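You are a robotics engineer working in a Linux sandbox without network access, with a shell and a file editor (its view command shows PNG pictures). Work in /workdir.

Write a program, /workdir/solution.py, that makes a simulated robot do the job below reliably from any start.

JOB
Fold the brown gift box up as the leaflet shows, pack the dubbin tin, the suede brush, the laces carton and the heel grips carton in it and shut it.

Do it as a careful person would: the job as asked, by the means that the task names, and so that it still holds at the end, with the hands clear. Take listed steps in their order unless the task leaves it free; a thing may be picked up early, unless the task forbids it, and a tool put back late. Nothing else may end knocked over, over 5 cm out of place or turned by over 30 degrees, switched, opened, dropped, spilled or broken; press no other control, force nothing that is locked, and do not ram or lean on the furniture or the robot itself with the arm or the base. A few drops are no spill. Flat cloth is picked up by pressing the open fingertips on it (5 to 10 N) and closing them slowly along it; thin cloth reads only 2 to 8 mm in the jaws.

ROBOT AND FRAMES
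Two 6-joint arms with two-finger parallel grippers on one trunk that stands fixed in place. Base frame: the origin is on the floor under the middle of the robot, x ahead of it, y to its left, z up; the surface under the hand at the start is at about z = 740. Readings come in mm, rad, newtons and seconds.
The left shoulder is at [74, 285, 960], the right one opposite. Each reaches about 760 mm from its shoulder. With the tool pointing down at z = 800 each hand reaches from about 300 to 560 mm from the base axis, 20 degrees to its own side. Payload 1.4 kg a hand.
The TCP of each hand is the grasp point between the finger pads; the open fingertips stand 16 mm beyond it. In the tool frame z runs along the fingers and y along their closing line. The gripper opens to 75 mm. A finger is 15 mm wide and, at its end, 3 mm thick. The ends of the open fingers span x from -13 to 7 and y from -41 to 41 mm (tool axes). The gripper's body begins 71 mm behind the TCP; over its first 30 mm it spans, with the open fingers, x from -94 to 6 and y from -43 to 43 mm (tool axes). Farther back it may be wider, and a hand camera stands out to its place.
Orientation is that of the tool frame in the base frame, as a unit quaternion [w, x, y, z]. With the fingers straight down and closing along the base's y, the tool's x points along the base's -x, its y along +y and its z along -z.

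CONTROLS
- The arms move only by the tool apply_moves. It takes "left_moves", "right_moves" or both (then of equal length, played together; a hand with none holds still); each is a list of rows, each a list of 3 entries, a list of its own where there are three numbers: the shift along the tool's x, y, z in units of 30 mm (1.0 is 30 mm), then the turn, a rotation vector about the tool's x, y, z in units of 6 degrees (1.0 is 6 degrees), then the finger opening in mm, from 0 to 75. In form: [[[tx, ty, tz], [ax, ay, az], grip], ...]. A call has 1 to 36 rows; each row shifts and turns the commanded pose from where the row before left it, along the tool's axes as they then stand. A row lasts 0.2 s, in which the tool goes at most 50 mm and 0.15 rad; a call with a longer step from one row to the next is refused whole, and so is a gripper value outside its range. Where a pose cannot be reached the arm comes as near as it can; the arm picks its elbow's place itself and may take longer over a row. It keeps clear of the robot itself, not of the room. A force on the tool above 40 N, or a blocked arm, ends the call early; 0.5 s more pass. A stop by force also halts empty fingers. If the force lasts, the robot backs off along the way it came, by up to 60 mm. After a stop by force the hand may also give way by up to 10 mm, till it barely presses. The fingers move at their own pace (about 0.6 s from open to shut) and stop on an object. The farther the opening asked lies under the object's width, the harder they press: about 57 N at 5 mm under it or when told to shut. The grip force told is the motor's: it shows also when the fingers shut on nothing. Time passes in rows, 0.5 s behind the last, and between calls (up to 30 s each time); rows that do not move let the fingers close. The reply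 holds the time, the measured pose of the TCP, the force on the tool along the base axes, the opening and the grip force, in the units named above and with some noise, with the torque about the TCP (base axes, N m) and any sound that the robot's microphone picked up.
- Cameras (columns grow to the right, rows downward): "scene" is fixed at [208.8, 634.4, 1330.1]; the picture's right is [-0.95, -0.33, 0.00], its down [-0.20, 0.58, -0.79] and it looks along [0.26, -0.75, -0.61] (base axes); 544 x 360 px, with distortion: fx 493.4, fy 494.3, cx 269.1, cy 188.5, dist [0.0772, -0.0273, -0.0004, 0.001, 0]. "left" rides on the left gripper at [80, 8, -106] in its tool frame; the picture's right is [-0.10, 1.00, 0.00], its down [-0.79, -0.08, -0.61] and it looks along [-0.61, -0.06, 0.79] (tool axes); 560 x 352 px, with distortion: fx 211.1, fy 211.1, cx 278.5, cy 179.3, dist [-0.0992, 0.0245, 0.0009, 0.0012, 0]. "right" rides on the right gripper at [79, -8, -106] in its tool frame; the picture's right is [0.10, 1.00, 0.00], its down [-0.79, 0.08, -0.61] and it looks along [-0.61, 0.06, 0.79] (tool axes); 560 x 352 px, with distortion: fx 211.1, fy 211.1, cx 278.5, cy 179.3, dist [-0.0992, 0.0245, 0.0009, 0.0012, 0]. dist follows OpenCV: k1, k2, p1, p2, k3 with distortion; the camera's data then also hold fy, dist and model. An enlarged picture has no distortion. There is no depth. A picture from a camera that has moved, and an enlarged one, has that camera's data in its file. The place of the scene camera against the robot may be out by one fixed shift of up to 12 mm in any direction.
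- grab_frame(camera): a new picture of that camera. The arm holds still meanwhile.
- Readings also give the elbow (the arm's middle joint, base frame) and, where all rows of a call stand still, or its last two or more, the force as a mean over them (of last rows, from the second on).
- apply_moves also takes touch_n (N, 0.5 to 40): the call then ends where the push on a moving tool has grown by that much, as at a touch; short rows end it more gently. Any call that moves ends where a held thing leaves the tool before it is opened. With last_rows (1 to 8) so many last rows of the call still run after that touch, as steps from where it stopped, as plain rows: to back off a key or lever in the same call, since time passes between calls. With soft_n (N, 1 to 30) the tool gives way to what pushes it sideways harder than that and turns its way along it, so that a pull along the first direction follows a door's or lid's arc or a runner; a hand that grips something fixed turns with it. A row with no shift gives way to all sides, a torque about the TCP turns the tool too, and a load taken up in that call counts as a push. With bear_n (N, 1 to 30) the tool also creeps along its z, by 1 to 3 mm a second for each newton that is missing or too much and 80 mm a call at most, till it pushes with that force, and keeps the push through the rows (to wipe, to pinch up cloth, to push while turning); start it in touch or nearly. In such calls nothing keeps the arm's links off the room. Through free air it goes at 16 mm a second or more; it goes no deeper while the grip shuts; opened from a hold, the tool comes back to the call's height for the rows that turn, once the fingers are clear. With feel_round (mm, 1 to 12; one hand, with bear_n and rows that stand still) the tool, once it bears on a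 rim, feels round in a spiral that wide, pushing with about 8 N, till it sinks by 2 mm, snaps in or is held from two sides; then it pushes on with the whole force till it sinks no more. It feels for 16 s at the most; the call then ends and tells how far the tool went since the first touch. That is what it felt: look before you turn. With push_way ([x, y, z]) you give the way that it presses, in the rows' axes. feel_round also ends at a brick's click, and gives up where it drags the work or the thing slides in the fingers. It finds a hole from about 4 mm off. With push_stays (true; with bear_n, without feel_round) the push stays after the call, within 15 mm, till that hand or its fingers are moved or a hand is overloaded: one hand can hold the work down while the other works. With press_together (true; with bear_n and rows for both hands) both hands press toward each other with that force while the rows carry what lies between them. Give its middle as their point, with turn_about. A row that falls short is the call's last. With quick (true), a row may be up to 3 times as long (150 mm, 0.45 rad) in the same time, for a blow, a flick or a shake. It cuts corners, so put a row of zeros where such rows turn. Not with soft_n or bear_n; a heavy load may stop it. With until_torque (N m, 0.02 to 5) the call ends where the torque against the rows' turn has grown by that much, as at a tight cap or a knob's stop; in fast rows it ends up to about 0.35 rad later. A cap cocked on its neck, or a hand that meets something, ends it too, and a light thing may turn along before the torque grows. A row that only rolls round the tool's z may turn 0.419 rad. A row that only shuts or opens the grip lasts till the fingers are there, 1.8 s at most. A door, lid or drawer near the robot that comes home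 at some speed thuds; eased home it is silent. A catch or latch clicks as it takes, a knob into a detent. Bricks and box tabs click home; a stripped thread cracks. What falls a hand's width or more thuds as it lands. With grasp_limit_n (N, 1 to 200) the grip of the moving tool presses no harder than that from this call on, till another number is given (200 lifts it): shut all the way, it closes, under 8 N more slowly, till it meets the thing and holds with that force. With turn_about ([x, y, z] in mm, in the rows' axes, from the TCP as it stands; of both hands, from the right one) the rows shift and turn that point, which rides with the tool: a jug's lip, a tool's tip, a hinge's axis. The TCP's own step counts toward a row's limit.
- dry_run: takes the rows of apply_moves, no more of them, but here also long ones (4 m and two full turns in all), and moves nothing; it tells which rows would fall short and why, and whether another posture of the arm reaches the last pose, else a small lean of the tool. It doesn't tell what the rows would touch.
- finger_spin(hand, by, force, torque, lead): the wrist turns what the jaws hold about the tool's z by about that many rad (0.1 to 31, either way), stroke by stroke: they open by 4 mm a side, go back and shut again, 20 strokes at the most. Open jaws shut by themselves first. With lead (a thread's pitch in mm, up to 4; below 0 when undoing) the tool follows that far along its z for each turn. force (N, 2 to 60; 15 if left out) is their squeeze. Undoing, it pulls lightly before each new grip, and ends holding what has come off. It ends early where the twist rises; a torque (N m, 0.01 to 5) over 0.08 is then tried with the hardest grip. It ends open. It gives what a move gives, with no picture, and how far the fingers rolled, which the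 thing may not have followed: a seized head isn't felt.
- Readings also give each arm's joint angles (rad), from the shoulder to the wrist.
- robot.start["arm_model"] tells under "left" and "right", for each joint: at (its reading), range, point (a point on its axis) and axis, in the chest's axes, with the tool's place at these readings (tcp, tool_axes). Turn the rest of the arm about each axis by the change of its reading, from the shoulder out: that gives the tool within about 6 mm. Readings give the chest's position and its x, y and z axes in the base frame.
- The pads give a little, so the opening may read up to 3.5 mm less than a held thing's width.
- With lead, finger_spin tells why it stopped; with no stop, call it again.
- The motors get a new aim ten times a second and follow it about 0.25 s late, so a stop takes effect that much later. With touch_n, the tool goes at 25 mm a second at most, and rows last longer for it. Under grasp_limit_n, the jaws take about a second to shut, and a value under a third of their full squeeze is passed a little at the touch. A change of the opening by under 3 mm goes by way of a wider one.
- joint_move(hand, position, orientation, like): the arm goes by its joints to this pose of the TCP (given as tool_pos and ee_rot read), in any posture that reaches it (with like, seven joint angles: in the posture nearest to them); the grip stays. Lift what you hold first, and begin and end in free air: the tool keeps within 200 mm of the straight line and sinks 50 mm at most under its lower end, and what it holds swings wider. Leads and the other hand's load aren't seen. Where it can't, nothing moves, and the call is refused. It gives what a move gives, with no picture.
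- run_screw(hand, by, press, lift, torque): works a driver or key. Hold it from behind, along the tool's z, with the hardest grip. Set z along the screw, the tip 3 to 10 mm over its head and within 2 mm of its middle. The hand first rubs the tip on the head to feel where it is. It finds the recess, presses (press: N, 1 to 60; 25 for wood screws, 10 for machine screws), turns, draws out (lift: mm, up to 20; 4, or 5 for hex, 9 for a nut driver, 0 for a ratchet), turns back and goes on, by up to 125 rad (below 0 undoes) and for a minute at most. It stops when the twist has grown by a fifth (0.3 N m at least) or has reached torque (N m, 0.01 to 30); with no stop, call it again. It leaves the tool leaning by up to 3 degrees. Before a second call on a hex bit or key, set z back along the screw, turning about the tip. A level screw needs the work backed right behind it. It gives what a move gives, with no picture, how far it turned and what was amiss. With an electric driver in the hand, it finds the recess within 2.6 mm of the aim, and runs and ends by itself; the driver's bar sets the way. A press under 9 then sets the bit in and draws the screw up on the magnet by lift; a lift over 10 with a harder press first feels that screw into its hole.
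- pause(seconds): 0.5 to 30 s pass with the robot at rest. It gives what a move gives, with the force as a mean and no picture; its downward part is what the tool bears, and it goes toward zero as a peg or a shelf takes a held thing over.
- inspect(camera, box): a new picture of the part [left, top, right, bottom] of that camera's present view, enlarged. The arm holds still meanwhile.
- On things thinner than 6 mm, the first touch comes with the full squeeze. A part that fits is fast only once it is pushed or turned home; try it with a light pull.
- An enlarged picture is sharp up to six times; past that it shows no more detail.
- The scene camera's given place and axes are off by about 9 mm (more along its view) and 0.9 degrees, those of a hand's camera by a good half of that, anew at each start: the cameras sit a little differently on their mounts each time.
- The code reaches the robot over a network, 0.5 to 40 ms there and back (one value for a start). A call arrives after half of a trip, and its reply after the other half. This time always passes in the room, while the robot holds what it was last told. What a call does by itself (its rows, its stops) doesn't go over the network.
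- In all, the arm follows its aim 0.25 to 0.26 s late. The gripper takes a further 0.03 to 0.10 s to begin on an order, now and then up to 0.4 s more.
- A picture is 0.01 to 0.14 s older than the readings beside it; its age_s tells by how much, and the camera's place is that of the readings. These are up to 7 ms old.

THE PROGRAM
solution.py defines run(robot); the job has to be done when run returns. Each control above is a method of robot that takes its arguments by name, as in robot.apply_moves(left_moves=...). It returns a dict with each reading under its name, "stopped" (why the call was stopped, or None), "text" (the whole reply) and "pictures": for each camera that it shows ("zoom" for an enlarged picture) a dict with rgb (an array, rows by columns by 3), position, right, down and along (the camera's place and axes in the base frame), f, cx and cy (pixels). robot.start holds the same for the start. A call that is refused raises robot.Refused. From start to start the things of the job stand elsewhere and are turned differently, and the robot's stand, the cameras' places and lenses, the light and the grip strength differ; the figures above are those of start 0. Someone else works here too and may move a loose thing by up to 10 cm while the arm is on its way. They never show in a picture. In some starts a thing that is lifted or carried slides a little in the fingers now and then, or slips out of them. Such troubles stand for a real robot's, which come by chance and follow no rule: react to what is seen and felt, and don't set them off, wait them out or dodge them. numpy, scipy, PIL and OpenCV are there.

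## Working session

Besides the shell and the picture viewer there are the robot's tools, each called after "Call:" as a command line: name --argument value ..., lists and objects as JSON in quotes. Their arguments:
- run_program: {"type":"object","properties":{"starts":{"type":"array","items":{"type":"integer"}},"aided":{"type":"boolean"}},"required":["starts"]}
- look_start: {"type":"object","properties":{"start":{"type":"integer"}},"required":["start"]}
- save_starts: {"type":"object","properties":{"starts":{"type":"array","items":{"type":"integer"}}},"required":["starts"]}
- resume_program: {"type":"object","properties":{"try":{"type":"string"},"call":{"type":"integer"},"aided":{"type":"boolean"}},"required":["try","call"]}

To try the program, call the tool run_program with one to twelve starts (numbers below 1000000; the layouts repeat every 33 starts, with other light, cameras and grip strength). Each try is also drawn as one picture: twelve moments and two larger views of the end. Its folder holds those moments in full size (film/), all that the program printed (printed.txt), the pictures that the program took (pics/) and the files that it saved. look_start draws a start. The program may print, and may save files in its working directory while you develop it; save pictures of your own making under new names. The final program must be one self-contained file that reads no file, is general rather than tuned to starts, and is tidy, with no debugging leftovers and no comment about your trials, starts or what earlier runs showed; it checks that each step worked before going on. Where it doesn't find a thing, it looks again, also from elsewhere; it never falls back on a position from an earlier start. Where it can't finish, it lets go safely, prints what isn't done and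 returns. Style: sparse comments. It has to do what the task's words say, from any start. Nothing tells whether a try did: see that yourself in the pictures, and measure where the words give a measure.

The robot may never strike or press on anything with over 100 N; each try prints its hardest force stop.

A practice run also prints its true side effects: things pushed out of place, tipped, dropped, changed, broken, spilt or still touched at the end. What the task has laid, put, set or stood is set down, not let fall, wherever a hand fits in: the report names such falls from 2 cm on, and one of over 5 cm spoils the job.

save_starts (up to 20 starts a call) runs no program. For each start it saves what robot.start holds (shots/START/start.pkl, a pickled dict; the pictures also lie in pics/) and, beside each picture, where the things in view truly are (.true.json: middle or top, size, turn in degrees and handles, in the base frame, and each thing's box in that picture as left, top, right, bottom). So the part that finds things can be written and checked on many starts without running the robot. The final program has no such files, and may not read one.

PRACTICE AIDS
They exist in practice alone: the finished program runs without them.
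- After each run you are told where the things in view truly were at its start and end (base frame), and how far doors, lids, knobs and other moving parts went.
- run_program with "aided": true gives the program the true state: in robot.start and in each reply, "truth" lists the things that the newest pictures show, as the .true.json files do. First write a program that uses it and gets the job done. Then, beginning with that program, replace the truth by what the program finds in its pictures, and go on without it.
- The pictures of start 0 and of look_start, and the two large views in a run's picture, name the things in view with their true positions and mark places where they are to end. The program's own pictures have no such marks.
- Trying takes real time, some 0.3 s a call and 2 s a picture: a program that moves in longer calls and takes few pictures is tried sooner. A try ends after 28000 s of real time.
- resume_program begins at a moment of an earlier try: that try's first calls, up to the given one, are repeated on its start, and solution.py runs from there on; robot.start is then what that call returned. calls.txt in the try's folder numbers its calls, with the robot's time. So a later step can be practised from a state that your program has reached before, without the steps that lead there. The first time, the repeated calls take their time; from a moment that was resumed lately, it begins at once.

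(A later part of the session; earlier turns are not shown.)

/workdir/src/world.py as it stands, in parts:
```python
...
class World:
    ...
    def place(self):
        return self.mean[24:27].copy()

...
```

View /workdir/tmp/m.png

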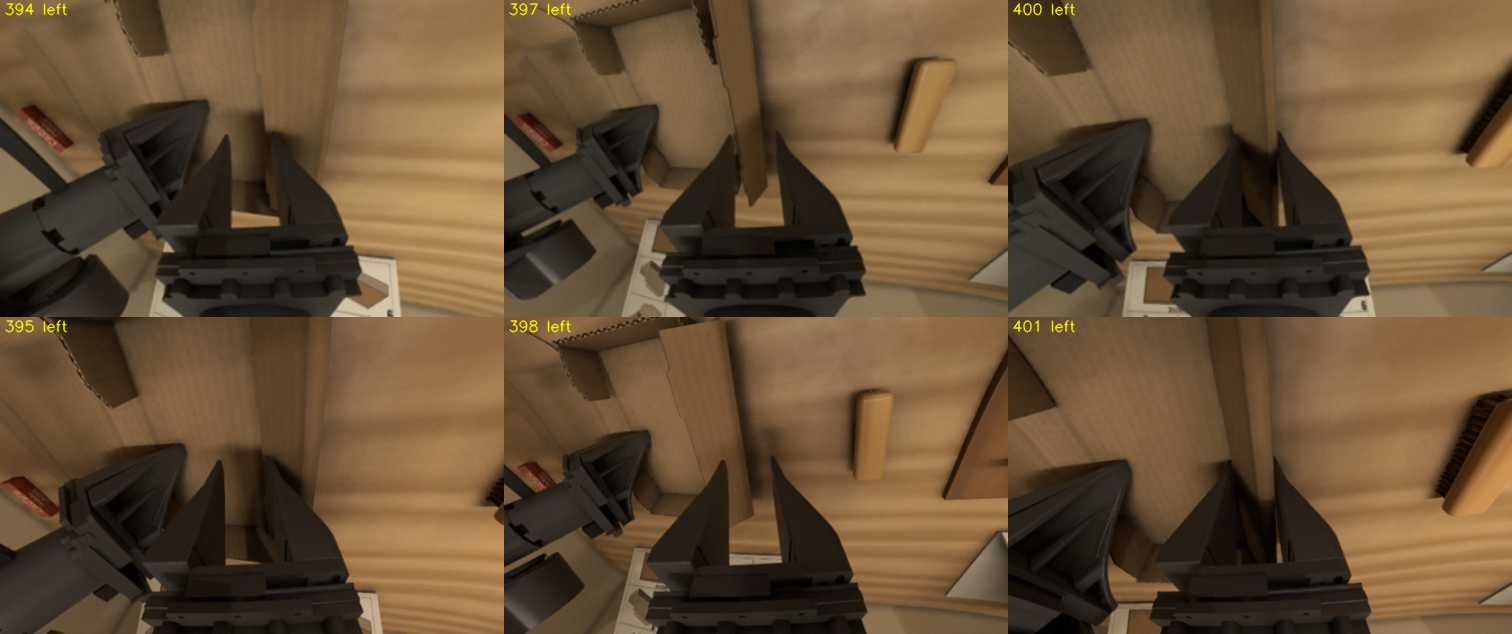

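```bash
cd /workdir
for d in runs/076_start*; do echo -n "${d#runs/076_start}: "; awk '/CKPT fold-sides/{exit} 1' $d/dev.txt | grep -E "^way|  rest|tipped|curled|TROUBLE" | sed -E "s/^way.*/ ||/; s/.*rest (-?[0-9]+) .*/ r\1/; s/.*tipped.* w ([0-9.]*) ([0-9]*)\.[0-9].*/f\2/; s/.*curled.* w ([0-9]*)\.[0-9] ([0-9]*).*/C\1,\2/; s/TROUBLE.*/!T/" | tr -d '\n'; echo -n "  real:"; grep -E "cpu" $d/dev.txt | awk '{printf " %s",$4}'; echo; done; for d in runs/076_start*; do echo -n "${d#runs/076_start}: "; awk '/CKPT fold-left-back/{exit} 1' $d/dev.txt | grep -E "TROUBLE|SHORT|DROPP|BAD" | cut -c1-100 | sed -E "s/ \['.*//; s/stopped in row//; s/the force on the tool passed its limit at//" | tr '\n' '|' | cut -c1-400; echo; done
```

```text
33:  || r0f0 r12f5 r21f6 r36f0 r56f0C29,0 || r0f0 r11f6 r24f0 r57f1C29,1  real: 69 395 546 630 675 712 753
34:  || r0f7 r21f6 r33f0 r56 r56f6C30,5 || r0f0 r8f7 r22f6 r39f0 r58f0C29,0  real: 61 422 604 643 681 717 758
35:  || r0f7 r15f6 r28f6 r39f0 r57f0C29,0 || r0f0 r5f0 r3f0 r4f0 r2f0 r2f0 r4f0 r2!T || r76f5C29,4 || r3f7 r10f6 r17f6 r22f5 r29f0 r47f2C28,2 r66f1C30,0 r74f1C31,2!T ||  real: 72 843 857 899 941 981 1023
38:  || r0f0 r12f6 r24f0 r54f5C29,5 || r0f0 r11f7 r25f4 r50f0C27,0 r76f0C29,0  real: 63 417 705 744 783 822 864
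41:  || r0f7 r19f7 r33f0 r54f5C29,3 || r0f0 r-3f7 r18f6 r31f1 r48f0C26,0  real: 102 462 665 704 743 780 818
43:  || r0f0 r14f8 r28f0 r53f1C28,0 || r0f8 r18f6 r34f0 r55f5C30,4  real: 92 376 620 663 702 739 780
47:  || r0f0 r6f8 r20f7 r33f0 r55f0C29,0 || r0f8 r14f7 r21f7 r30f6 r40f0 r54f2C31,3 r76f1C31,0  real: 53 531 728 785 825 862 906
50:  || r0f0 r12f6 r16f5 r19f4 r23f5 r34f0 r55f3C30,3 || r0f0 r12!T || r11f2 r46f1C25,0  real: 90 509 650 692 730 767 806
54:  || r0 r0f0 r11f0 r6f0 r6 r5 r6f0 r13f0!T || r6f0 r14f0 r19f0 r12f4 r19f2 r19f3 r18f5 r30f0!T || r55f0C29,0 r72f0C29,0 r74f0C29,0 r75f0C29,0 r76f0C29,1 || r0f0 r5f6 r16f7!T || r29f0 r55f0C29,0 r74f3C29,3  real: 66 971 1216 1269 1325 1369 1423
59:  || r0f0 r10f6 r19f0 r54f0C29,0 || r0f0 r13f6 r21f3 r31f0 r56f0C29,0  real: 108 450 489 578 625 662 701
33: 
34: 
35: TROUBLE 196 Trouble("the ('side', 1) does not come up")|TROUBLE 333 Trouble("the ('side', 1) does not come up")|

38: TROUBLE 190 Trouble(' 2 (left hand):  40 N (t|

41: 
43: 
47: TROUBLE 229 Trouble(' 2 (right hand):  40 N (|   SHORT 320 left 15 17 row 15: the arm would meet the other arm; short by 15.0 mm and 0.07 ra|TROUBLE 328 Trouble(' 5 (left hand): the arm was blocked (hand on something outside); |

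50: TROUBLE 135 Trouble(' 12 (right hand):  40 N |

54: TROUBLE 118 Trouble("the ('side', 1) does not come up")|TROUBLE 230 Trouble("the ('side', 1) does not come up")|TROUBLE 361 Trouble(' 5 (right hand):  40 N (|   DROPPED [567.4 145.4 808. ]|TROUBLE 538 Trouble('the suede brush cannot be picked up')|

59: 
```

```bash
cd /workdir; ls; wc -l src/*.py
```

```text
__pycache__
b.sh
ck
dev.py
fake.py
last.sh
lib.py
montage.py
order.txt
pics
pm.py
py
pz.py
rr.sh
runs
shots
solution.py
src
src_v1
src_v2
start0
tmp
   291 src/fit.py
   683 src/job.py
   116 src/kin.py
   123 src/model.py
   193 src/motion.py
   372 src/moves.py
   125 src/plan.py
   142 src/search.py
   134 src/world.py
  2179 total
```

```bash
cd /workdir; cat src/job.py
```

```text
# ---------------------------------------------------------------- the job

# Places (x, y, z, turn) from which the hands' cameras see the bench.
LOOKOUTS = [{"left": (420, 215, 950, -90), "right": (420, -230, 950, -90)},
            {"left": (330, 150, 950, 0), "right": (330, -280, 950, 0)},
            {"left": (445, 170, 910, 0), "right": (470, -280, 910, 0)},
            {"left": (320, 50, 935, -20), "right": (320, -170, 950, 20)}]
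BENCH = (170, -530), (730, 300)
BENCH_WIDTH = 766  # from the wall to the board with the skateboard parts


class Moved(Trouble):
    """The box was found somewhere else."""


class Lost(Trouble):
    """The box is not to be seen from where the hand is."""


class Job:
    def __init__(self, robot):
        self.robot, self.rig = robot, Rig(robot)
        self.world = World(self.rig, (430, -90, 0))
        self.items, self.packed, self.walls, self.used = {}, {}, [], []
        self.low, self.high = vec(310, -440), vec(630, 225)  # the part of the bench that is known to be free
        self.work, self.placed = None, False

    # ------------------------------------------------------------ getting about

    def blocks(self, without=None):
        (_, right), (far, left) = self.low, self.high
        around = [((0, right - 300, 0), (1500, right, 2000)), ((far, -900, 0), (1500, 900, TABLE + 40)),
                  ((far + 50, -900, 0), (1500, 900, TABLE + 200)), ((0, left, 0), (1500, 900, TABLE + 20)),
                  ((0, left + 30, 0), (1500, 900, TABLE + 68)), ((200, left + 190, 0), (1500, 900, TABLE + 200))]
        return ([(np.eye(4), np.array(corners, float)) for corners in around]
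                + [(item.T, item.bounds) for item in self.items.values() if item is not without]
                + [(self.world.box @ item.T, item.bounds) for item in self.packed.values()])

    def room(self, box=None, folds=None, without=None):
        return Room(self.world.box if box is None else box, {**self.world.angles, **(folds or {})}, self.blocks(without))

    def route(self, hand, goal, first=None, item=None, grasp=None):
        """A free way to the goal, as low as may be if an item is carried; None if there is none."""
        arm, room, first = self.rig.arm[hand], self.room(without=item), first or Step(self.rig.arm[hand].goal.T, goal.grip)
        other = hull_at(OTHER[hand], self.rig.arm[OTHER[hand]].goal)

        def clearance(step):
            P = hull(hand, joints_for(hand, step.T)[0], grasp.width if item else step.grip)
            below = room.distances(move_pts(step.T @ inv(grasp.T), item.sole())).min() - 4 if item else 99
            return min(room.clearance(P), apart(P, other) - 20, below, 400 * (arm.room(step.T) + 0.005) * (arm.room(step.T) < 0) or 99)

        need = min(14 if item else 25, clearance(first), clearance(goal)) - 1
        best = min(need, 4), None
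        for vias in detours(hand, first, goal):
            corners = [first, *vias, goal]
            path = [s for a, b in zip(corners, corners[1:]) for s in by_joints(hand, a, b, 3 if item else 5)]
            clear = 99
            for step in path[::3] + path:
                clear = min(clear, clearance(step))
                if clear <= best[0] - 0.01:
                    break
            else:
                best = clear, path
            if best[1] and best[0] >= need:
                break
        return best[1]

    def travel(self, hand, goal):
        self.rig.realign(hand)
        path = self.route(hand, goal)
        if path is None:
            aside = self.route(OTHER[hand], rest_step(OTHER[hand]))
            if aside:
                self.rig.play(**{OTHER[hand]: aside})
                path = self.route(hand, goal)
        if path is None:
            raise Trouble(f"no free way for the {hand} hand")
        self.rig.play(**{hand: path})
        self.rig.realign(hand)

    def rest(self, hand):
        if gap(self.rig.arm[hand].goal.T, rest_step(hand).T)[0] > 30:
            self.travel(hand, rest_step(hand))

    def do(self, hand, *steps, speed=8.0, turn=6.0, **options):
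        """Plays steps that are given in the box frame."""
        return self.rig.play(**{hand: self.rig.line(hand, *(s.moved(self.world.box) for s in steps), speed=speed, turn=turn)}, **options)

    def lift_off(self, hand, up):
        """Takes the load off a pressed fingertip where it has got to, so that it does not drag the card."""
        arm = self.rig.arm[hand]
        off = (move_pts(arm.true(), arm.goal.at) - move_pts(arm.goal.T, arm.goal.at)) * (1, 1, 0)
        here = arm.goal.moved(pose(p=0.6 * off))
        self.rig.go(hand, here.slack(), here.slack(up), speed=12)

    def retreat(self, *hands):
        """Opens pinching fingers a little and lifts the hands off the work."""
        rig = self.rig
        for hand in hands or HANDS:
            arm = rig.arm[hand]
            grip = arm.width + 14 * (rig.last[hand + "_grip_force"] > 3 and arm.width > 1)
            arm.resync(min(max(grip, 0), 75))
            for lift in (0, TABLE + 115 - arm.true()[2, 3]):
                with suppress(Trouble):
                    path = rig.line(hand, *[Step(raised(hand, arm.true(), max(lift, 0)), arm.goal.grip)] * 3, speed=12)
                    rig.play(**{hand: path}, grasp_limit_n=200)
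            rig.realign(hand)
        self.world.loosen(8, 4)

    # ------------------------------------------------------------ looking

    def lookout(self, places):
        for hand, (x, y, z, turn) in places.items():
            self.travel(hand, Step(pose(rot(EZ, turn) @ DOWN, (x, y, z)), 75))
        return {hand: self.world.picture(hand) for hand in places}

    def find_box(self, centre, radius, turns):
        W = self.world
        for k in (None, 1, 3, 2):
            views = self.lookout(LOOKOUTS[k]) if k else {hand: W.picture(hand) for hand in HANDS}
            scene = View(self.robot.start["pictures"]["scene"])
            px = scene.pixels([(centre[0] + x, centre[1] + y, TABLE) for x, y in product((-330, 330), repeat=2)])
            box = np.r_[np.maximum(px.min(0), 0), np.minimum(px.max(0), scene.size)].astype(int).tolist()
            scene = View(self.robot.inspect(camera="scene", box=box)["pictures"]["zoom"])
            places = []
            for view, camera in [(scene, scene.T), *((v, W.camera(h)) for h, v in views.items())]:
                for _, *place in search_box(view, camera, W.angles, centre, radius, turns)[:3]:
                    if all(math.dist(place[:2], p[:2]) > 20 or abs(wrap(place[2] - p[2])) > 8 for p in places):
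                        places.append(place)
            if W.search(views, places, 22):
                return
        raise Trouble("the box is not to be seen")

    def look(self, hand, *folds, held=None):
        """Brings the belief up to date from this hand's picture, and measures these folds afresh."""
        W = self.world
        view, before = W.picture(hand, held), W.box
        found = W.take(hand, view)
        if not found:
            places = search_box(view, W.camera(hand), W.angles, W.place, 125, W.place[2] + np.arange(-36, 37, 3))
            if not W.search({hand: view}, [W.place] + [p[1:] for p in places[:3]], 12):
                raise Lost("the box does not look as it should")
        for name in folds:
            W.measure(hand, view, name)
        if not found and max(np.divide(gap(before, W.box), (15, 5))) > 1:
            raise Moved("the box has moved")

    def is_free(self, name, place):
        """Whether nothing else is known to lie there."""
        return all(math.dist(place[:2], item.T[:2, 3]) > 42 for n, item in self.items.items() if n != name)

    def find_items(self, names, low, high):
        """Looks over that part of the bench, from one place after another, till all are found."""
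        W, seen = self.world, {name: [] for name in names}
        for places in LOOKOUTS:
            for hand, view in self.lookout(places).items():
                W.take(hand, view)
                if hand == "right" and len(self.walls) < 2:
                    self.walls += search_wall(view, W.camera(hand))
                    print("   wall", self.walls)  #dev
                for name in seen:
                    seen[name].append(search_item(view, W.camera(hand), Item(name), low, high))
            for name, views in list(seen.items()):
                def support(place):
                    return sum(max((v - 0.12 for v, p in found if math.dist(p[:2], place[:2]) < 25 and v > 0.12), default=0) for found in views)
                best = max(((support(p), v, *p) for found in views for v, p in found if self.is_free(name, p)), default=(0,))
                print("   seen", name, np.round(best, 2).tolist())  #dev
                if best[0] > 0.16:
                    self.items[name] = Item(name, lying(best[2:]))
                    del seen[name]
            if not seen and len(self.walls) > 1:
                return
        if seen:
            raise Trouble(f"the {next(iter(seen))} is not to be seen")

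    def find(self, name, hand):
        """Looks for the item from close above where it was."""
        W, item = self.world, self.items[name]
        view, centre = W.picture(hand), item.T[:2, 3]

        def expected(place):
            turn = wrap(2 * (place[2] - heading(item.T[:3, 0]))) / 2 * (not item.round)
            return 1 + 0.8 * math.exp(-(math.dist(place[:2], centre) / 25) ** 2 - (turn / 15) ** 2)

        for reach in (40, 130):
            found = [(value * expected(place), *place, rise) for rise in (-8, 0, 8)
                     for value, place in search_item(view, pose(p=rise * EZ) @ W.camera(hand), item, centre - reach, centre + reach)
                     if self.is_free(name, place)]
            value, *place, rise = max(found, default=(0, 0, 0, 0, 0))
            print("   find", name, round(value, 2), np.array(place), rise, place[:2] - centre)  #dev
            if value > 0.2:
                item.T = lying(place)
                return
        self.find_items([name], np.maximum(centre - 200, BENCH[0]), np.minimum(centre + 200, BENCH[1]))

    def survey(self):
        W = self.world
        self.find_box(vec(430, -90), 260, np.arange(-180, 180, 4))
        self.find_items(ITEMS, *BENCH)
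        if self.walls:
            self.low[1], self.high[1] = max(self.walls) + 10, min(self.walls) + BENCH_WIDTH
        card = move_pts(W.box, np.c_[MARKS[:, :2], 0 * MARKS[:, 0]])
        things = np.concatenate([move_pts(item.T, item.sole()) for item in self.items.values()])
        self.low = np.minimum(self.low, things.min(0)[:2] - (0, 32))
        self.high = np.max([self.high, things.max(0)[:2] + (15, 26), card.max(0)[:2] + 5], 0)
        self.work = vec(np.clip(self.high[0] - 260, 400, 435), np.clip(self.low[1] + 452, -60, 10), -98)

    # ------------------------------------------------------------ moving the box

    def shift_box(self, place):
        """Takes the box by an upright side and slides it to that place, with new holds as needed."""
        W, rig = self.world, self.rig
        self.clear_way(place)
        for _ in range(8):
            path = box_path(W.place, place)
            if np.linalg.norm(W.place[:2] - place[:2]) < 12 and abs(wrap(W.place[2] - place[2])) < 4:
                return
            boxes = [lying(p) for p in path]
            rooms = [self.room(b) for b in boxes]
            best = 0, None
            for s, hand in product((1, -1), HANDS):
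                for way in self.varied(across(Handle, (0, -30, 30), s)) if W.angles["side", s] > 60 else ():
                    merits = [Trial(rig.arm[hand], [way.at(z, 40).moved(W.box) for z in (20, 70)], rooms[0], way.touching).merit]
                    while merits[-1] > 0 and len(merits) <= len(boxes):
                        k = len(merits) - 1
                        merits.append(Trial(rig.arm[hand], [way.at(z, 40).moved(boxes[k]) for z in (20, 70)], rooms[k], way.touching).merit)
                    good = [m for m in merits if m > 0]
                    if len(good) > 2 and 6 * len(good) + min(good) - way.cost > best[0]:
                        best = 6 * len(good) + min(good) - way.cost, (hand, way, path[len(good) - 2])
            if best[1] is None:
                break
            hand, way, end = best[1]
            self.used.append(way.key)
            print("shift", hand, way.frame[:3, 3], way.flip, way.lean, end)  #dev
            self.rest(OTHER[hand])
            self.travel(hand, way.at(70, 40).moved(W.box))
            self.look(hand)
            self.do(hand, way.at(20, 40), speed=15)
            rig.settle(hand, 3)
            rig.grip(hand, 0, 25)
            rig.play(**{hand: [way.at(20, 0).moved(lying(p)) for p in box_path(W.place, end, 3)]})
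            rig.settle(hand, 3)
            W.moved_to(inv(way.at(20, 0).T), rig.arm[hand].true())
            rig.grip(hand, 40, 200)
            self.do(hand, way.at(70, 40), speed=15)
            self.look(hand)
        raise Trouble("the box does not get to its place")

    def set_aside(self, item, suits):
        """Puts the item down at a free place near by that suits."""
        others, spots = Room(self.world.box, self.world.angles, self.blocks(item)), []
        for p in product(np.arange(self.low[0] + 45, 600, 20), np.arange(self.low[1], self.high[1], 10), (0,) if item.round else (0, 90)):
            T, cost = lying(p), math.dist(p[:2], item.T[:2, 3]) / 25 + abs(p[0] - 420) / 25
            if cost < 20 and others.distances(move_pts(T, item.sole() + CARD * EZ)).min() > 17:
                spots.append((cost, T))
        spots = list(islice(((cost, T) for cost, T in sorted(spots, key=lambda s: s[0]) if suits(T)), 36))[::3]
        hand, grasp, T = self.pick(item.name, lambda: spots, 16)
        self.put(hand, grasp, T, 18)
        self.items[item.name].T = T
        self.find(item.name, hand)

    def clear_way(self, place):
        """Sets aside the items that lie where the card has to pass."""
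        W = self.world
        for _ in range(6):
            rooms = [Room(lying(p), W.angles, []) for p in box_path(W.place, place, 6)]

            def spare(item, T):
                sole = move_pts(T, item.sole() + CARD * EZ)
                return min(min(room.distances(sole).min() for room in rooms) - 18, rooms[-1].distances(sole).min() - 36)

            item = min(self.items.values(), key=lambda item: spare(item, item.T), default=None)
            if item is None or spare(item, item.T) > -6:
                return
            self.set_aside(item, lambda T: spare(item, T) > 0)
        raise Trouble("the items stay in the way of the box")

    # ------------------------------------------------------------ folding

    def varied(self, ways):
        """A way that has been tried before counts for less."""
        for way in ways:
            way.cost += 2 * self.used.count(way.key)
        return ways

    def one_way(self, name, ways):
        best = choose_one(self.rig.arm, self.world.box, self.varied(ways), self.room())
< truncated lines 290-369 >
...9)
            else:
                slant += 2 if outward > 0 else -1.7
        raise Trouble(f"the {name} does not come up")

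    def fold_ear(self, name):
        W = self.world
        if W.angles[name] > 62:
            return
        hand, way, hold = self.take_places(name)
        self.do(hand, way.above(25), speed=15)
        self.look(hand, name)
        if abs(W.angles[name] - way.rest) > 20:
            raise Trouble(f"the {name} stands elsewhere")
        self.do(hand, way.above(0), speed=8)
        self.rig.settle(hand, 2)
        self.do(hand, *[way.closing(k / 5) for k in range(1, 6)], grasp_limit_n=200)
        self.do(hand, *way.sweep(), way.sweep()[-1], turn=8, grasp_limit_n=25)
        self.mark(hand, "end")  #dev
        self.rig.wait(10)
        self.do(hand, *[way.at(deg, 0) for deg in np.linspace(way.last, 82, 7)], *[way.at(80, 28)] * 3, way.at(80, 28, 45), turn=8)
        self.let_go(hand, hold)
        W.expect(name, 80, 9)
        self.look(hand, name)
        if W.angles[name] < 62:
            raise Trouble(f"the {name} has sprung back")

    def pry(self):
        """Leaves a gap under the inner wall's edge."""
        W, rig = self.world, self.rig
        hand, way = self.one_way("inner wall", across(Pry, (0, -18, 18)))
        arm, slant = rig.arm[hand], -2.5
        self.travel(hand, way.astride(slant, 50).moved(W.box))
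        self.look(hand)
        for _ in range(6):
            self.do(hand, way.astride(slant, 18), speed=12)
            self.look(hand)
            self.do(hand, way.astride(slant, 9), speed=5)
            rig.settle(hand)
            self.do(hand, way.astride(slant, 0), way.astride(slant, 0, 11), speed=3)
            before = arm.true()[:3, 3]
            self.do(hand, *[way.astride(slant, 0, 11, way.length + 3)] * 5, grasp_limit_n=10)
            span, outward = arm.width, (arm.true()[:3, 3] - before) @ (W.box @ way.frame)[:3, 1]
            print("   slant", slant, "span", round(span - way.length, 1), "outward", round(outward, 1), rig.last[hand + "_grip_force"])  #dev
            held = False
            if span > way.length + 5:
                self.do(hand, way.astride(slant, 0, 22, span - 5), *[way.tipped(t, span, span - 5 - max(t, 0) / 5) for t in (-1, 2, *range(5, way.tilt, 4), way.tilt, way.tilt)],
                        grasp_limit_n=16)
                self.mark(hand, "tipped")  #dev
                held = rig.last[hand + "_grip_force"] > 3
                self.do(hand, way.tipped(6, span, span - 6, 12), *[way.tipped(6, span, way.wide, 2)] * 2)
            else:
                self.do(hand, *[way.astride(slant, 0, 2)] * 2)
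            self.do(hand, way.astride(0, 22), speed=10)
            W.loosen(4, 2)
            if held:
                W.expect("rim", 9, 3)
                return
            slant += 2 if span <= way.length + 5 and outward > 0 else -1.7
        raise Trouble("the inner wall does not come up")

    def fold_front(self):
        W = self.world
        hand, way, hold = self.take_places("front")
        self.do(hand, way.above(15), speed=15)
        self.look(hand)
        self.do(hand, way.above(6), speed=5)
        self.rig.settle(hand)
        self.do(hand, *way.sweep(), speed=6)
        self.mark(hand, "swept")  #dev
        self.rig.wait(10)
        self.do(hand, *way.back(), speed=12)
        self.mark(hand, "back")  #dev
        self.do(hand, *way.again(), speed=7)
        self.do(hand, *way.tuck(), way.tuck()[-1], speed=4)
        self.mark(hand, "tuck")  #dev
        self.do(hand, way.step((-12, 6), 0, 27, 0, (-3, 0)), *[way.astride(7, 0)] * 8, grasp_limit_n=25)
        self.do(hand, *[way.astride(7, 0)] * 5, grasp_limit_n=200)
        self.mark(hand, "squeezed")  #dev
        self.do(hand, *[way.astride(7, 12)] * 4, *[way.astride(18, 30)] * 3, way.astride(70, 30))
        self.let_go(hand, hold)
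        for name, angle, doubt in (("front", 90, 1.5), ("rim", 82, 5), ("inner", 98, 5)):
            W.expect(name, angle, doubt)
        for s in (1, -1):
            W.expect(("front ear", s), 90)
            W.expect(("side", s), 89.5)
        self.look(hand)
        return hand, way

    def seat(self, hand, way):
        """Presses on the rim till both tabs have clicked."""
        self.do(hand, way.on_rim(70), way.on_rim(56), way.on_rim(52))
        self.rig.settle(hand)
        for press in (10, 16, 22):
            self.do(hand, *[way.on_rim(45, press)] * 3, speed=3)
            self.mark(hand, f"press {press}")  #dev
            if self.rig.clicks >= 2 and press > 10:
                break
        self.lift_off(hand, 45)
        self.world.loosen(2, 1)
        for name in FRONT:
            self.world.expect(name, 90, 2)
        self.look(hand)
        if self.rig.clicks < 2:
            raise Trouble("the tabs have not clicked")

    def fold_back(self):
        hand, way, hold = self.take_places("back")
        self.do(hand, way.above(12), speed=10)
        self.rig.settle(hand, 1.5)
        self.do(hand, *way.sweep(), speed=7)
        self.mark(hand, "swept")  #dev
        self.rig.wait(15)
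        self.do(hand, *way.back(), speed=15)
        self.let_go(hand, hold)
        self.world.expect("back", 48, 5)
        self.world.expect("lid", 2, 4)
        self.look(hand, "back")
        if self.world.angles["back"] < 35:
            raise Trouble("the back wall has sprung back")

    # ------------------------------------------------------------ packing

    def pick(self, name, spots, spare):
        """Lifts the item in a way that suits one of the spots, and takes it over there."""
        rig, looked = self.rig, False
        for _ in range(7):
            item = self.items[name]
            best = choose_grasp(rig.arm, item, spots(), self.room(without=item), spare)
            if best is None:
                raise Trouble(f"no way to take the {name}")
            _, hand, grasp, A, B = best
            print("pick", name, round(best[0], 1), hand, grasp.lean, grasp.slant, A[:2, 3], round(heading(A[:3, 0])), B[:2, 3], round(heading(B[:3, 0])))  #dev
            arm, above = rig.arm[hand], grasp.taking(66, 45).moved(A)
            self.rest(OTHER[hand])
            if not looked or max(np.divide(gap(arm.goal.T, above.T), (22, 20))) > 1:
                self.travel(hand, above)
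                self.find(name, hand)
                looked = True
                continue
            lifted = grasp.taking(66, -75).moved(A)
            route = self.route(hand, grasp.at(66, -75).moved(B), lifted, item, grasp)
            if route is None:
                raise Trouble(f"no free way for the {name}")
            print("   carry", len(route), round(max(s.T[2, 3] for s in route) - TABLE))  #dev
            rig.go(hand, grasp.taking(30, 22).moved(A), speed=12)
            rig.settle(hand, 1.5)
            rig.go(hand, grasp.taking(-2, 22).moved(A), speed=8)
            rig.settle(hand, 2, 2)
            rig.grip(hand, 0, 30)
            rig.lost_at = None
            self.mark(hand, "gripped")  #dev
            if abs(arm.width + 1.5 - grasp.width) < 4:
                grasp.T[0, 3] += np.clip((inv(A) @ arm.true())[0, 3] - grasp.T[0, 3], -8, 8)
                rig.go(hand, lifted, speed=12)
                rig.play(**{hand: route})
                if abs(arm.width + 1.5 - grasp.width) < 4:
                    return hand, grasp, B
                fall = (rig.lost_at or {hand: arm.true()})[hand] @ inv(grasp.T)
                item.T, looked = lying((*fall[:2, 3], heading(fall[:3, 0]))), False
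                print("   DROPPED", fall[:3, 3])  #dev
            rig.grip(hand, min(grasp.width + 20, 75), 200)
            self.retreat(hand)
            self.find(name, hand)
        raise Trouble(f"the {name} cannot be picked up")

    def put(self, hand, grasp, T, spare):
        """Sets the held item down and lets go; if it does not get down, lifts it again and tells so."""
        rig, arm = self.rig, self.rig.arm[hand]
        for up in (45, 9):
            rig.go(hand, grasp.at(up, -75).moved(T), speed=8)
            rig.settle(hand, 1.3, 2)
        rig.go(hand, grasp.at(-3, -75).moved(T), grasp.at(-3, -75, 3).moved(T), speed=4)
        self.mark(hand, "down")  #dev
        down = arm.true()[2, 3] - arm.goal.T[2, 3] < 12
        rig.play(**{hand: [grasp.at(0, spare if down else -75).moved(T)] * 3}, grasp_limit_n=30)
        rig.go(hand, grasp.at(66, spare if down else -75).moved(T), speed=10)
        return down

    def pack(self, name):
        W, spot = self.world, lying(ITEMS[name][1], CARD)
        item = self.items[name]
        if choose_grasp(self.rig.arm, item, [(0, W.box @ spot)], self.room(without=item), 6) is None:
            card = Room(W.box, W.angles, [])
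            self.set_aside(item, lambda T: card.distances(move_pts(T, item.sole())).min() > 45)
        hand, grasp, B = self.pick(name, lambda: [(0, W.box @ spot)], 6)
        item, spot = self.items[name], inv(W.box) @ B
        corners = move_pts(inv(grasp.T), list(product(*(item.bounds + [[-4], [4]]).T)))
        for _ in range(3):
            self.look(hand, held=corners)
            if self.put(hand, grasp, W.box @ spot, 7):
                break
        item.T = spot
        self.packed[name] = self.items.pop(name)
        self.inside(hand, item)  #dev

    # ------------------------------------------------------------ shutting

    def both(self, **paths):
        """Moves the two hands together through as many steps each, given in the box frame."""
        self.rig.play(**{hand: [a.toward(b, t).moved(self.world.box) for a, b in zip(steps, steps[1:]) for t in (1 / 3, 2 / 3, 1)]
                         for hand, steps in paths.items()})

    def shut(self):
        W, rig = self.world, self.rig
        room = self.room(folds={"back": 90, "lid": 90, "flap": 90})
        push, tuck = (choose_one({hand: rig.arm[hand]}, W.box, across(kind, (0,)), room) for hand, kind in (("right", Shut), ("left", Tuck)))
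        if push is None or tuck is None:
            raise Trouble("no way to reach the lid")
        print("shut", [(round(w[0], 1), w[2].flip, w[2].lean) for w in (push, tuck)])  #dev
        push, tuck = push[2], tuck[2]
        self.rest("right")
        self.travel("left", tuck.foot(70).moved(W.box))
        self.look("left")
        self.do("left", tuck.foot(8), speed=10)
        rig.settle("left", 1.5)
        self.do("left", tuck.foot(-2), tuck.foot(0, 16), speed=4)
        steps = push.sweep(W.angles["back"])
        self.travel("right", steps[0].moved(W.box))
        self.look("right")
        self.do("right", steps[1])
        rig.settle("right", 2)
        self.do("right", *steps[2:], *[push.claw(32, 6, 1.5)] * 2, speed=6)
        self.mark("right", "claw")  #dev
        W.loosen(4, 1.5)
        W.expect("back", 90, 2)
        W.expect("lid", 57, 4)
        self.do("left", tuck.foot(0), tuck.foot(12), speed=6)
        self.do("left", tuck.step((-165, 70), 35, 0, 0), tuck.flap(40, 54, 0, 45), speed=12)
        self.look("left", "flap")
        tuck.rest = W.angles["flap"]
        land, bend = tuck.land(), tuck.bend()
        self.do("left", land[0], speed=10)
        rig.settle("left", 1)
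        self.do("left", land[1], speed=4)
        self.both(left=land[1:], right=[push.claw(32, down, 1.5) for down in (6, 3.5, 0)])
        self.mark("left", "landed")  #dev
        bend, backing = land[-1:] + bend, [push.claw(32, 0, 1.5)] + [push.claw(32, 0, s.force[0] + 1, 87) for s in bend]
        self.both(left=bend[:4], right=backing[:4])
        self.mark("left", "bent")  #dev
        self.both(left=bend[3:], right=backing[3:])
        self.mark("left", "lowered")  #dev
        self.both(left=bend[-1:] * 2 + tuck.leave(),
                  right=[backing[-1], push.claw(11, 6, -backing[-1].force[0], 87), push.claw(11, 8, 1, 87), push.press(12), push.press(15)])
        self.mark("left", "off")  #dev
        rig.wait(15)
        self.lift_off("right", 40)
        W.loosen(5, 2)
        for name, angle, doubt in (("back", 89, 2), ("lid", 93, 3), ("flap", 85, 0)):
            W.expect(name, angle, doubt)
        self.look("left", "lid")
        if W.angles["lid"] < 84:
            W.expect("flap", 62, 10)
            W.expect("back", 70, 12)
            raise Trouble("the lid has sprung open")

    # ------------------------------------------------------------ the whole job

    def fold_side(self, s):
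        name = "side", s
        if choose_one(self.rig.arm, self.world.box, lever_moves(name), self.room()) is None and self.world.angles["side", -s] > 60:
            self.shift_box(self.work)
        self.fold_up(name, 77, 142, 22)

    def fold_sides(self):
        merit = {s: (choose_one(self.rig.arm, self.world.box, lever_moves(("side", s)), self.room()) or [-99])[0] for s in (1, -1)}
        for s in sorted(merit, key=lambda s: -merit[s] - 200 * (self.world.angles["side", s] > 8)):
            if self.world.angles["side", s] < 77:
                self.fold_side(s)

    def place_box(self):
        self.placed = False
        self.shift_box(self.work)
        self.placed = True

    def fold_front_wall(self):
        if self.world.angles["rim"] < 5:
            self.pry()
        self.seat(*self.fold_front())

    def steps(self):
        sides = {1: "left", -1: "right"}
        return [("find the things", self.survey),
                ("fold the sides up", self.fold_sides),
                ("turn the box", self.place_box),
                *((f"fold the {sides[s]} {ear} in", lambda name=(ear, s): self.fold_ear(name))
                  for ear, s in (("front ear", 1), ("front ear", -1), ("back ear", -1), ("back ear", 1))),
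                ("roll the front wall over", self.fold_front_wall),
                *((f"fold the {sides[s]} wing up", lambda s=s: self.fold_up(("wing", s), 84, 150, 22)) for s in sides),
                ("fold the flap up", lambda: self.fold_up("flap", 48, 105, 5)),
                ("fold the back wall up", self.fold_back),
                *((f"pack the {name}", lambda name=name: self.pack(name)) for name in ITEMS),
                ("shut the lid", self.shut)]

    def recover(self, trouble):
        W = self.world
        self.retreat()
        if isinstance(trouble, Lost):
            self.find_box(W.place[:2], 160, W.place[2] + np.arange(-60, 61, 4))
        if self.placed and max(np.divide(gap(W.box, lying(self.work)), (30, 10))) > 1:
            self.place_box()

    def attempt(self, step):
        trouble = None
        for _ in range(5):
            try:
                if trouble:
                    self.recover(trouble)
                step()
                return True
            except (Trouble, self.robot.Refused) as error:
                trouble = error
                print("TROUBLE", self.robot.n, repr(trouble)[:110], [f.name + str(f.lineno) for f in traceback.extract_tb(trouble.__traceback__)][1:4])  #dev
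                self.mark("left", "trouble", "scene")  #dev
        return False
```

```bash
cd /workdir; sed -n 285,372p src/job.py
```

```text
            way.cost += 2 * self.used.count(way.key)
        return ways

    def one_way(self, name, ways):
        best = choose_one(self.rig.arm, self.world.box, self.varied(ways), self.room())
        if best is None:
            raise Trouble(f"no way to reach the {name}")
        self.used.append(best[2].key)
        print("way", name, round(best[0], 1), best[1], best[2].flip, best[2].lean, best[2].frame[:3, 3])  #dev
        self.rest(OTHER[best[1]])
        return best[1:]

    def take_places(self, name):
        W = self.world
        later = self.room(folds={"back": 92, "lid": 14}) if name == "back" else None
        ways, held = fold_moves(name, W.angles[name])
        best = choose(self.rig.arm, W.box, self.varied(ways), held, self.room(), later)
        if best is None:
            raise Trouble(f"no way to reach the {name}")
        _, hand, way, hold = best
        self.used.append(way.key)
        print("way", name, hand, round(best[0], 1), {k: v for k, v in way.__dict__.items() if k in ("flip", "lean", "first", "last")}, move_pts(hold.T, hold.at), hold.T[:3, 2])  #dev
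        self.travel(hand, way.above(45).moved(W.box))
        self.look(hand)
        self.travel(OTHER[hand], hold.slack(45).moved(W.box))
        self.do(OTHER[hand], hold.slack(2), hold, speed=12)
        return hand, way, hold

    def let_go(self, hand, hold):
        self.do(OTHER[hand], hold.slack(), hold.slack(60), speed=15)
        self.world.loosen(3, 1.5)

    def lever(self, hand, way, rest, slant, goal, wait):
        """One hold on a panel that stands at rest degrees. Tells how the fingertips slid if it was missed."""
        rig, arm, flat = self.rig, self.rig.arm[hand], rest < 8
        first, press, low = (slant, 11, 0) if flat else (0, 24, way.edge(rest)[1] / 2)
        self.do(hand, way.stand(first, 75, up=17 + low), speed=12)
        if flat:
            self.look(hand)
        self.do(hand, way.stand(first, 75, up=8 + low), speed=5)
        rig.settle(hand, 1.0)
        self.do(hand, way.stand(first, 75), way.stand(first, 75, press=press), speed=4)
        before, meets = arm.true()[:3, 3], way.opening(first, rest)
        self.do(hand, *[way.stand(first, 75 if flat else meets, meets - 26, press)] * 5, grasp_limit_n=10)
        span, outward = arm.width, (arm.true()[:3, 3] - before) @ (self.world.box @ way.frame)[:3, 1]
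        print("   rest", round(rest), "foot", round(way.foot), "slant", slant, "span", round(span - meets, 1), "outward", round(outward, 1), rig.last[hand + "_grip_force"])  #dev
        if span < meets - 22:
            self.do(hand, *[way.stand(first, 75, press=press / 2)] * 3, grasp_limit_n=200)
            return outward
        way.foot += min(span + 2.5 - meets, 0) if flat else 0
        shut = way.opening(way.tilt, goal if way.foot > 35 else min(goal, 105))
        tilts = [*np.arange(first + 2, way.tilt, 3.5), *[way.tilt] * 5]
        steps = [way.stand(t, max(way.opening(t, min(way.carried(rest, first, t), goal)) - 3, shut), shut, 26) for t in tilts]
        if flat:
            self.do(hand, way.stand(first, span, span - 6, 24), *steps[:4], grasp_limit_n=15)
        self.do(hand, *steps[4 * flat:], grasp_limit_n=way.squeeze)
        print("   most", way.carried(rest, first, way.tilt), "w", round(arm.width, 1), "shut", round(shut, 1))  #dev
        self.mark(hand, "tipped")  #dev
        if way.foot > 35 and arm.width < way.opening(way.tilt, min(goal, 108)) + 2:
            self.do(hand, *[way.stand(way.tilt, shut, press=26)] * 4, grasp_limit_n=200)
            self.mark(hand, "curled")  #dev
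        else:
            wait = 4
        rig.wait(wait)
        self.do(hand, *[way.stand(t, w, press=22) for t, w in zip(np.linspace(way.tilt, 4, 6), np.linspace(min(arm.width + 8, 75), 75, 6))],
                grasp_limit_n=200)
        return None

    def fold_up(self, name, least, goal, wait):
        """Levers a side, a wing or the flap up, hold by hold, till it stays at the least angle."""
        W, slant = self.world, -2.0
        hand, way = self.one_way(name, lever_moves(name))
        way.hardest = max(28 - 2 * sum(key[0] == name for key in self.used), 22)
        self.travel(hand, way.set_for(W.angles[name]).stand(slant, 75, up=55).moved(W.box))
        for _ in range(8):
            self.look(hand, name)
            rest = W.angles[name]
            if rest > least:
                return
            outward = self.lever(hand, way.set_for(rest), rest, slant, goal, wait)
            self.lift_off(hand, 55)
            self.rig.realign(hand)
            W.loosen(3, 1.5)
            if outward is None:
                W.expect(name, 0.57 * (min(way.carried(rest, 0, way.tilt), goal) - 9), 9)
            else:
                slant += 2 if outward > 0 else -1.7
        raise Trouble(f"the {name} does not come up")
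```

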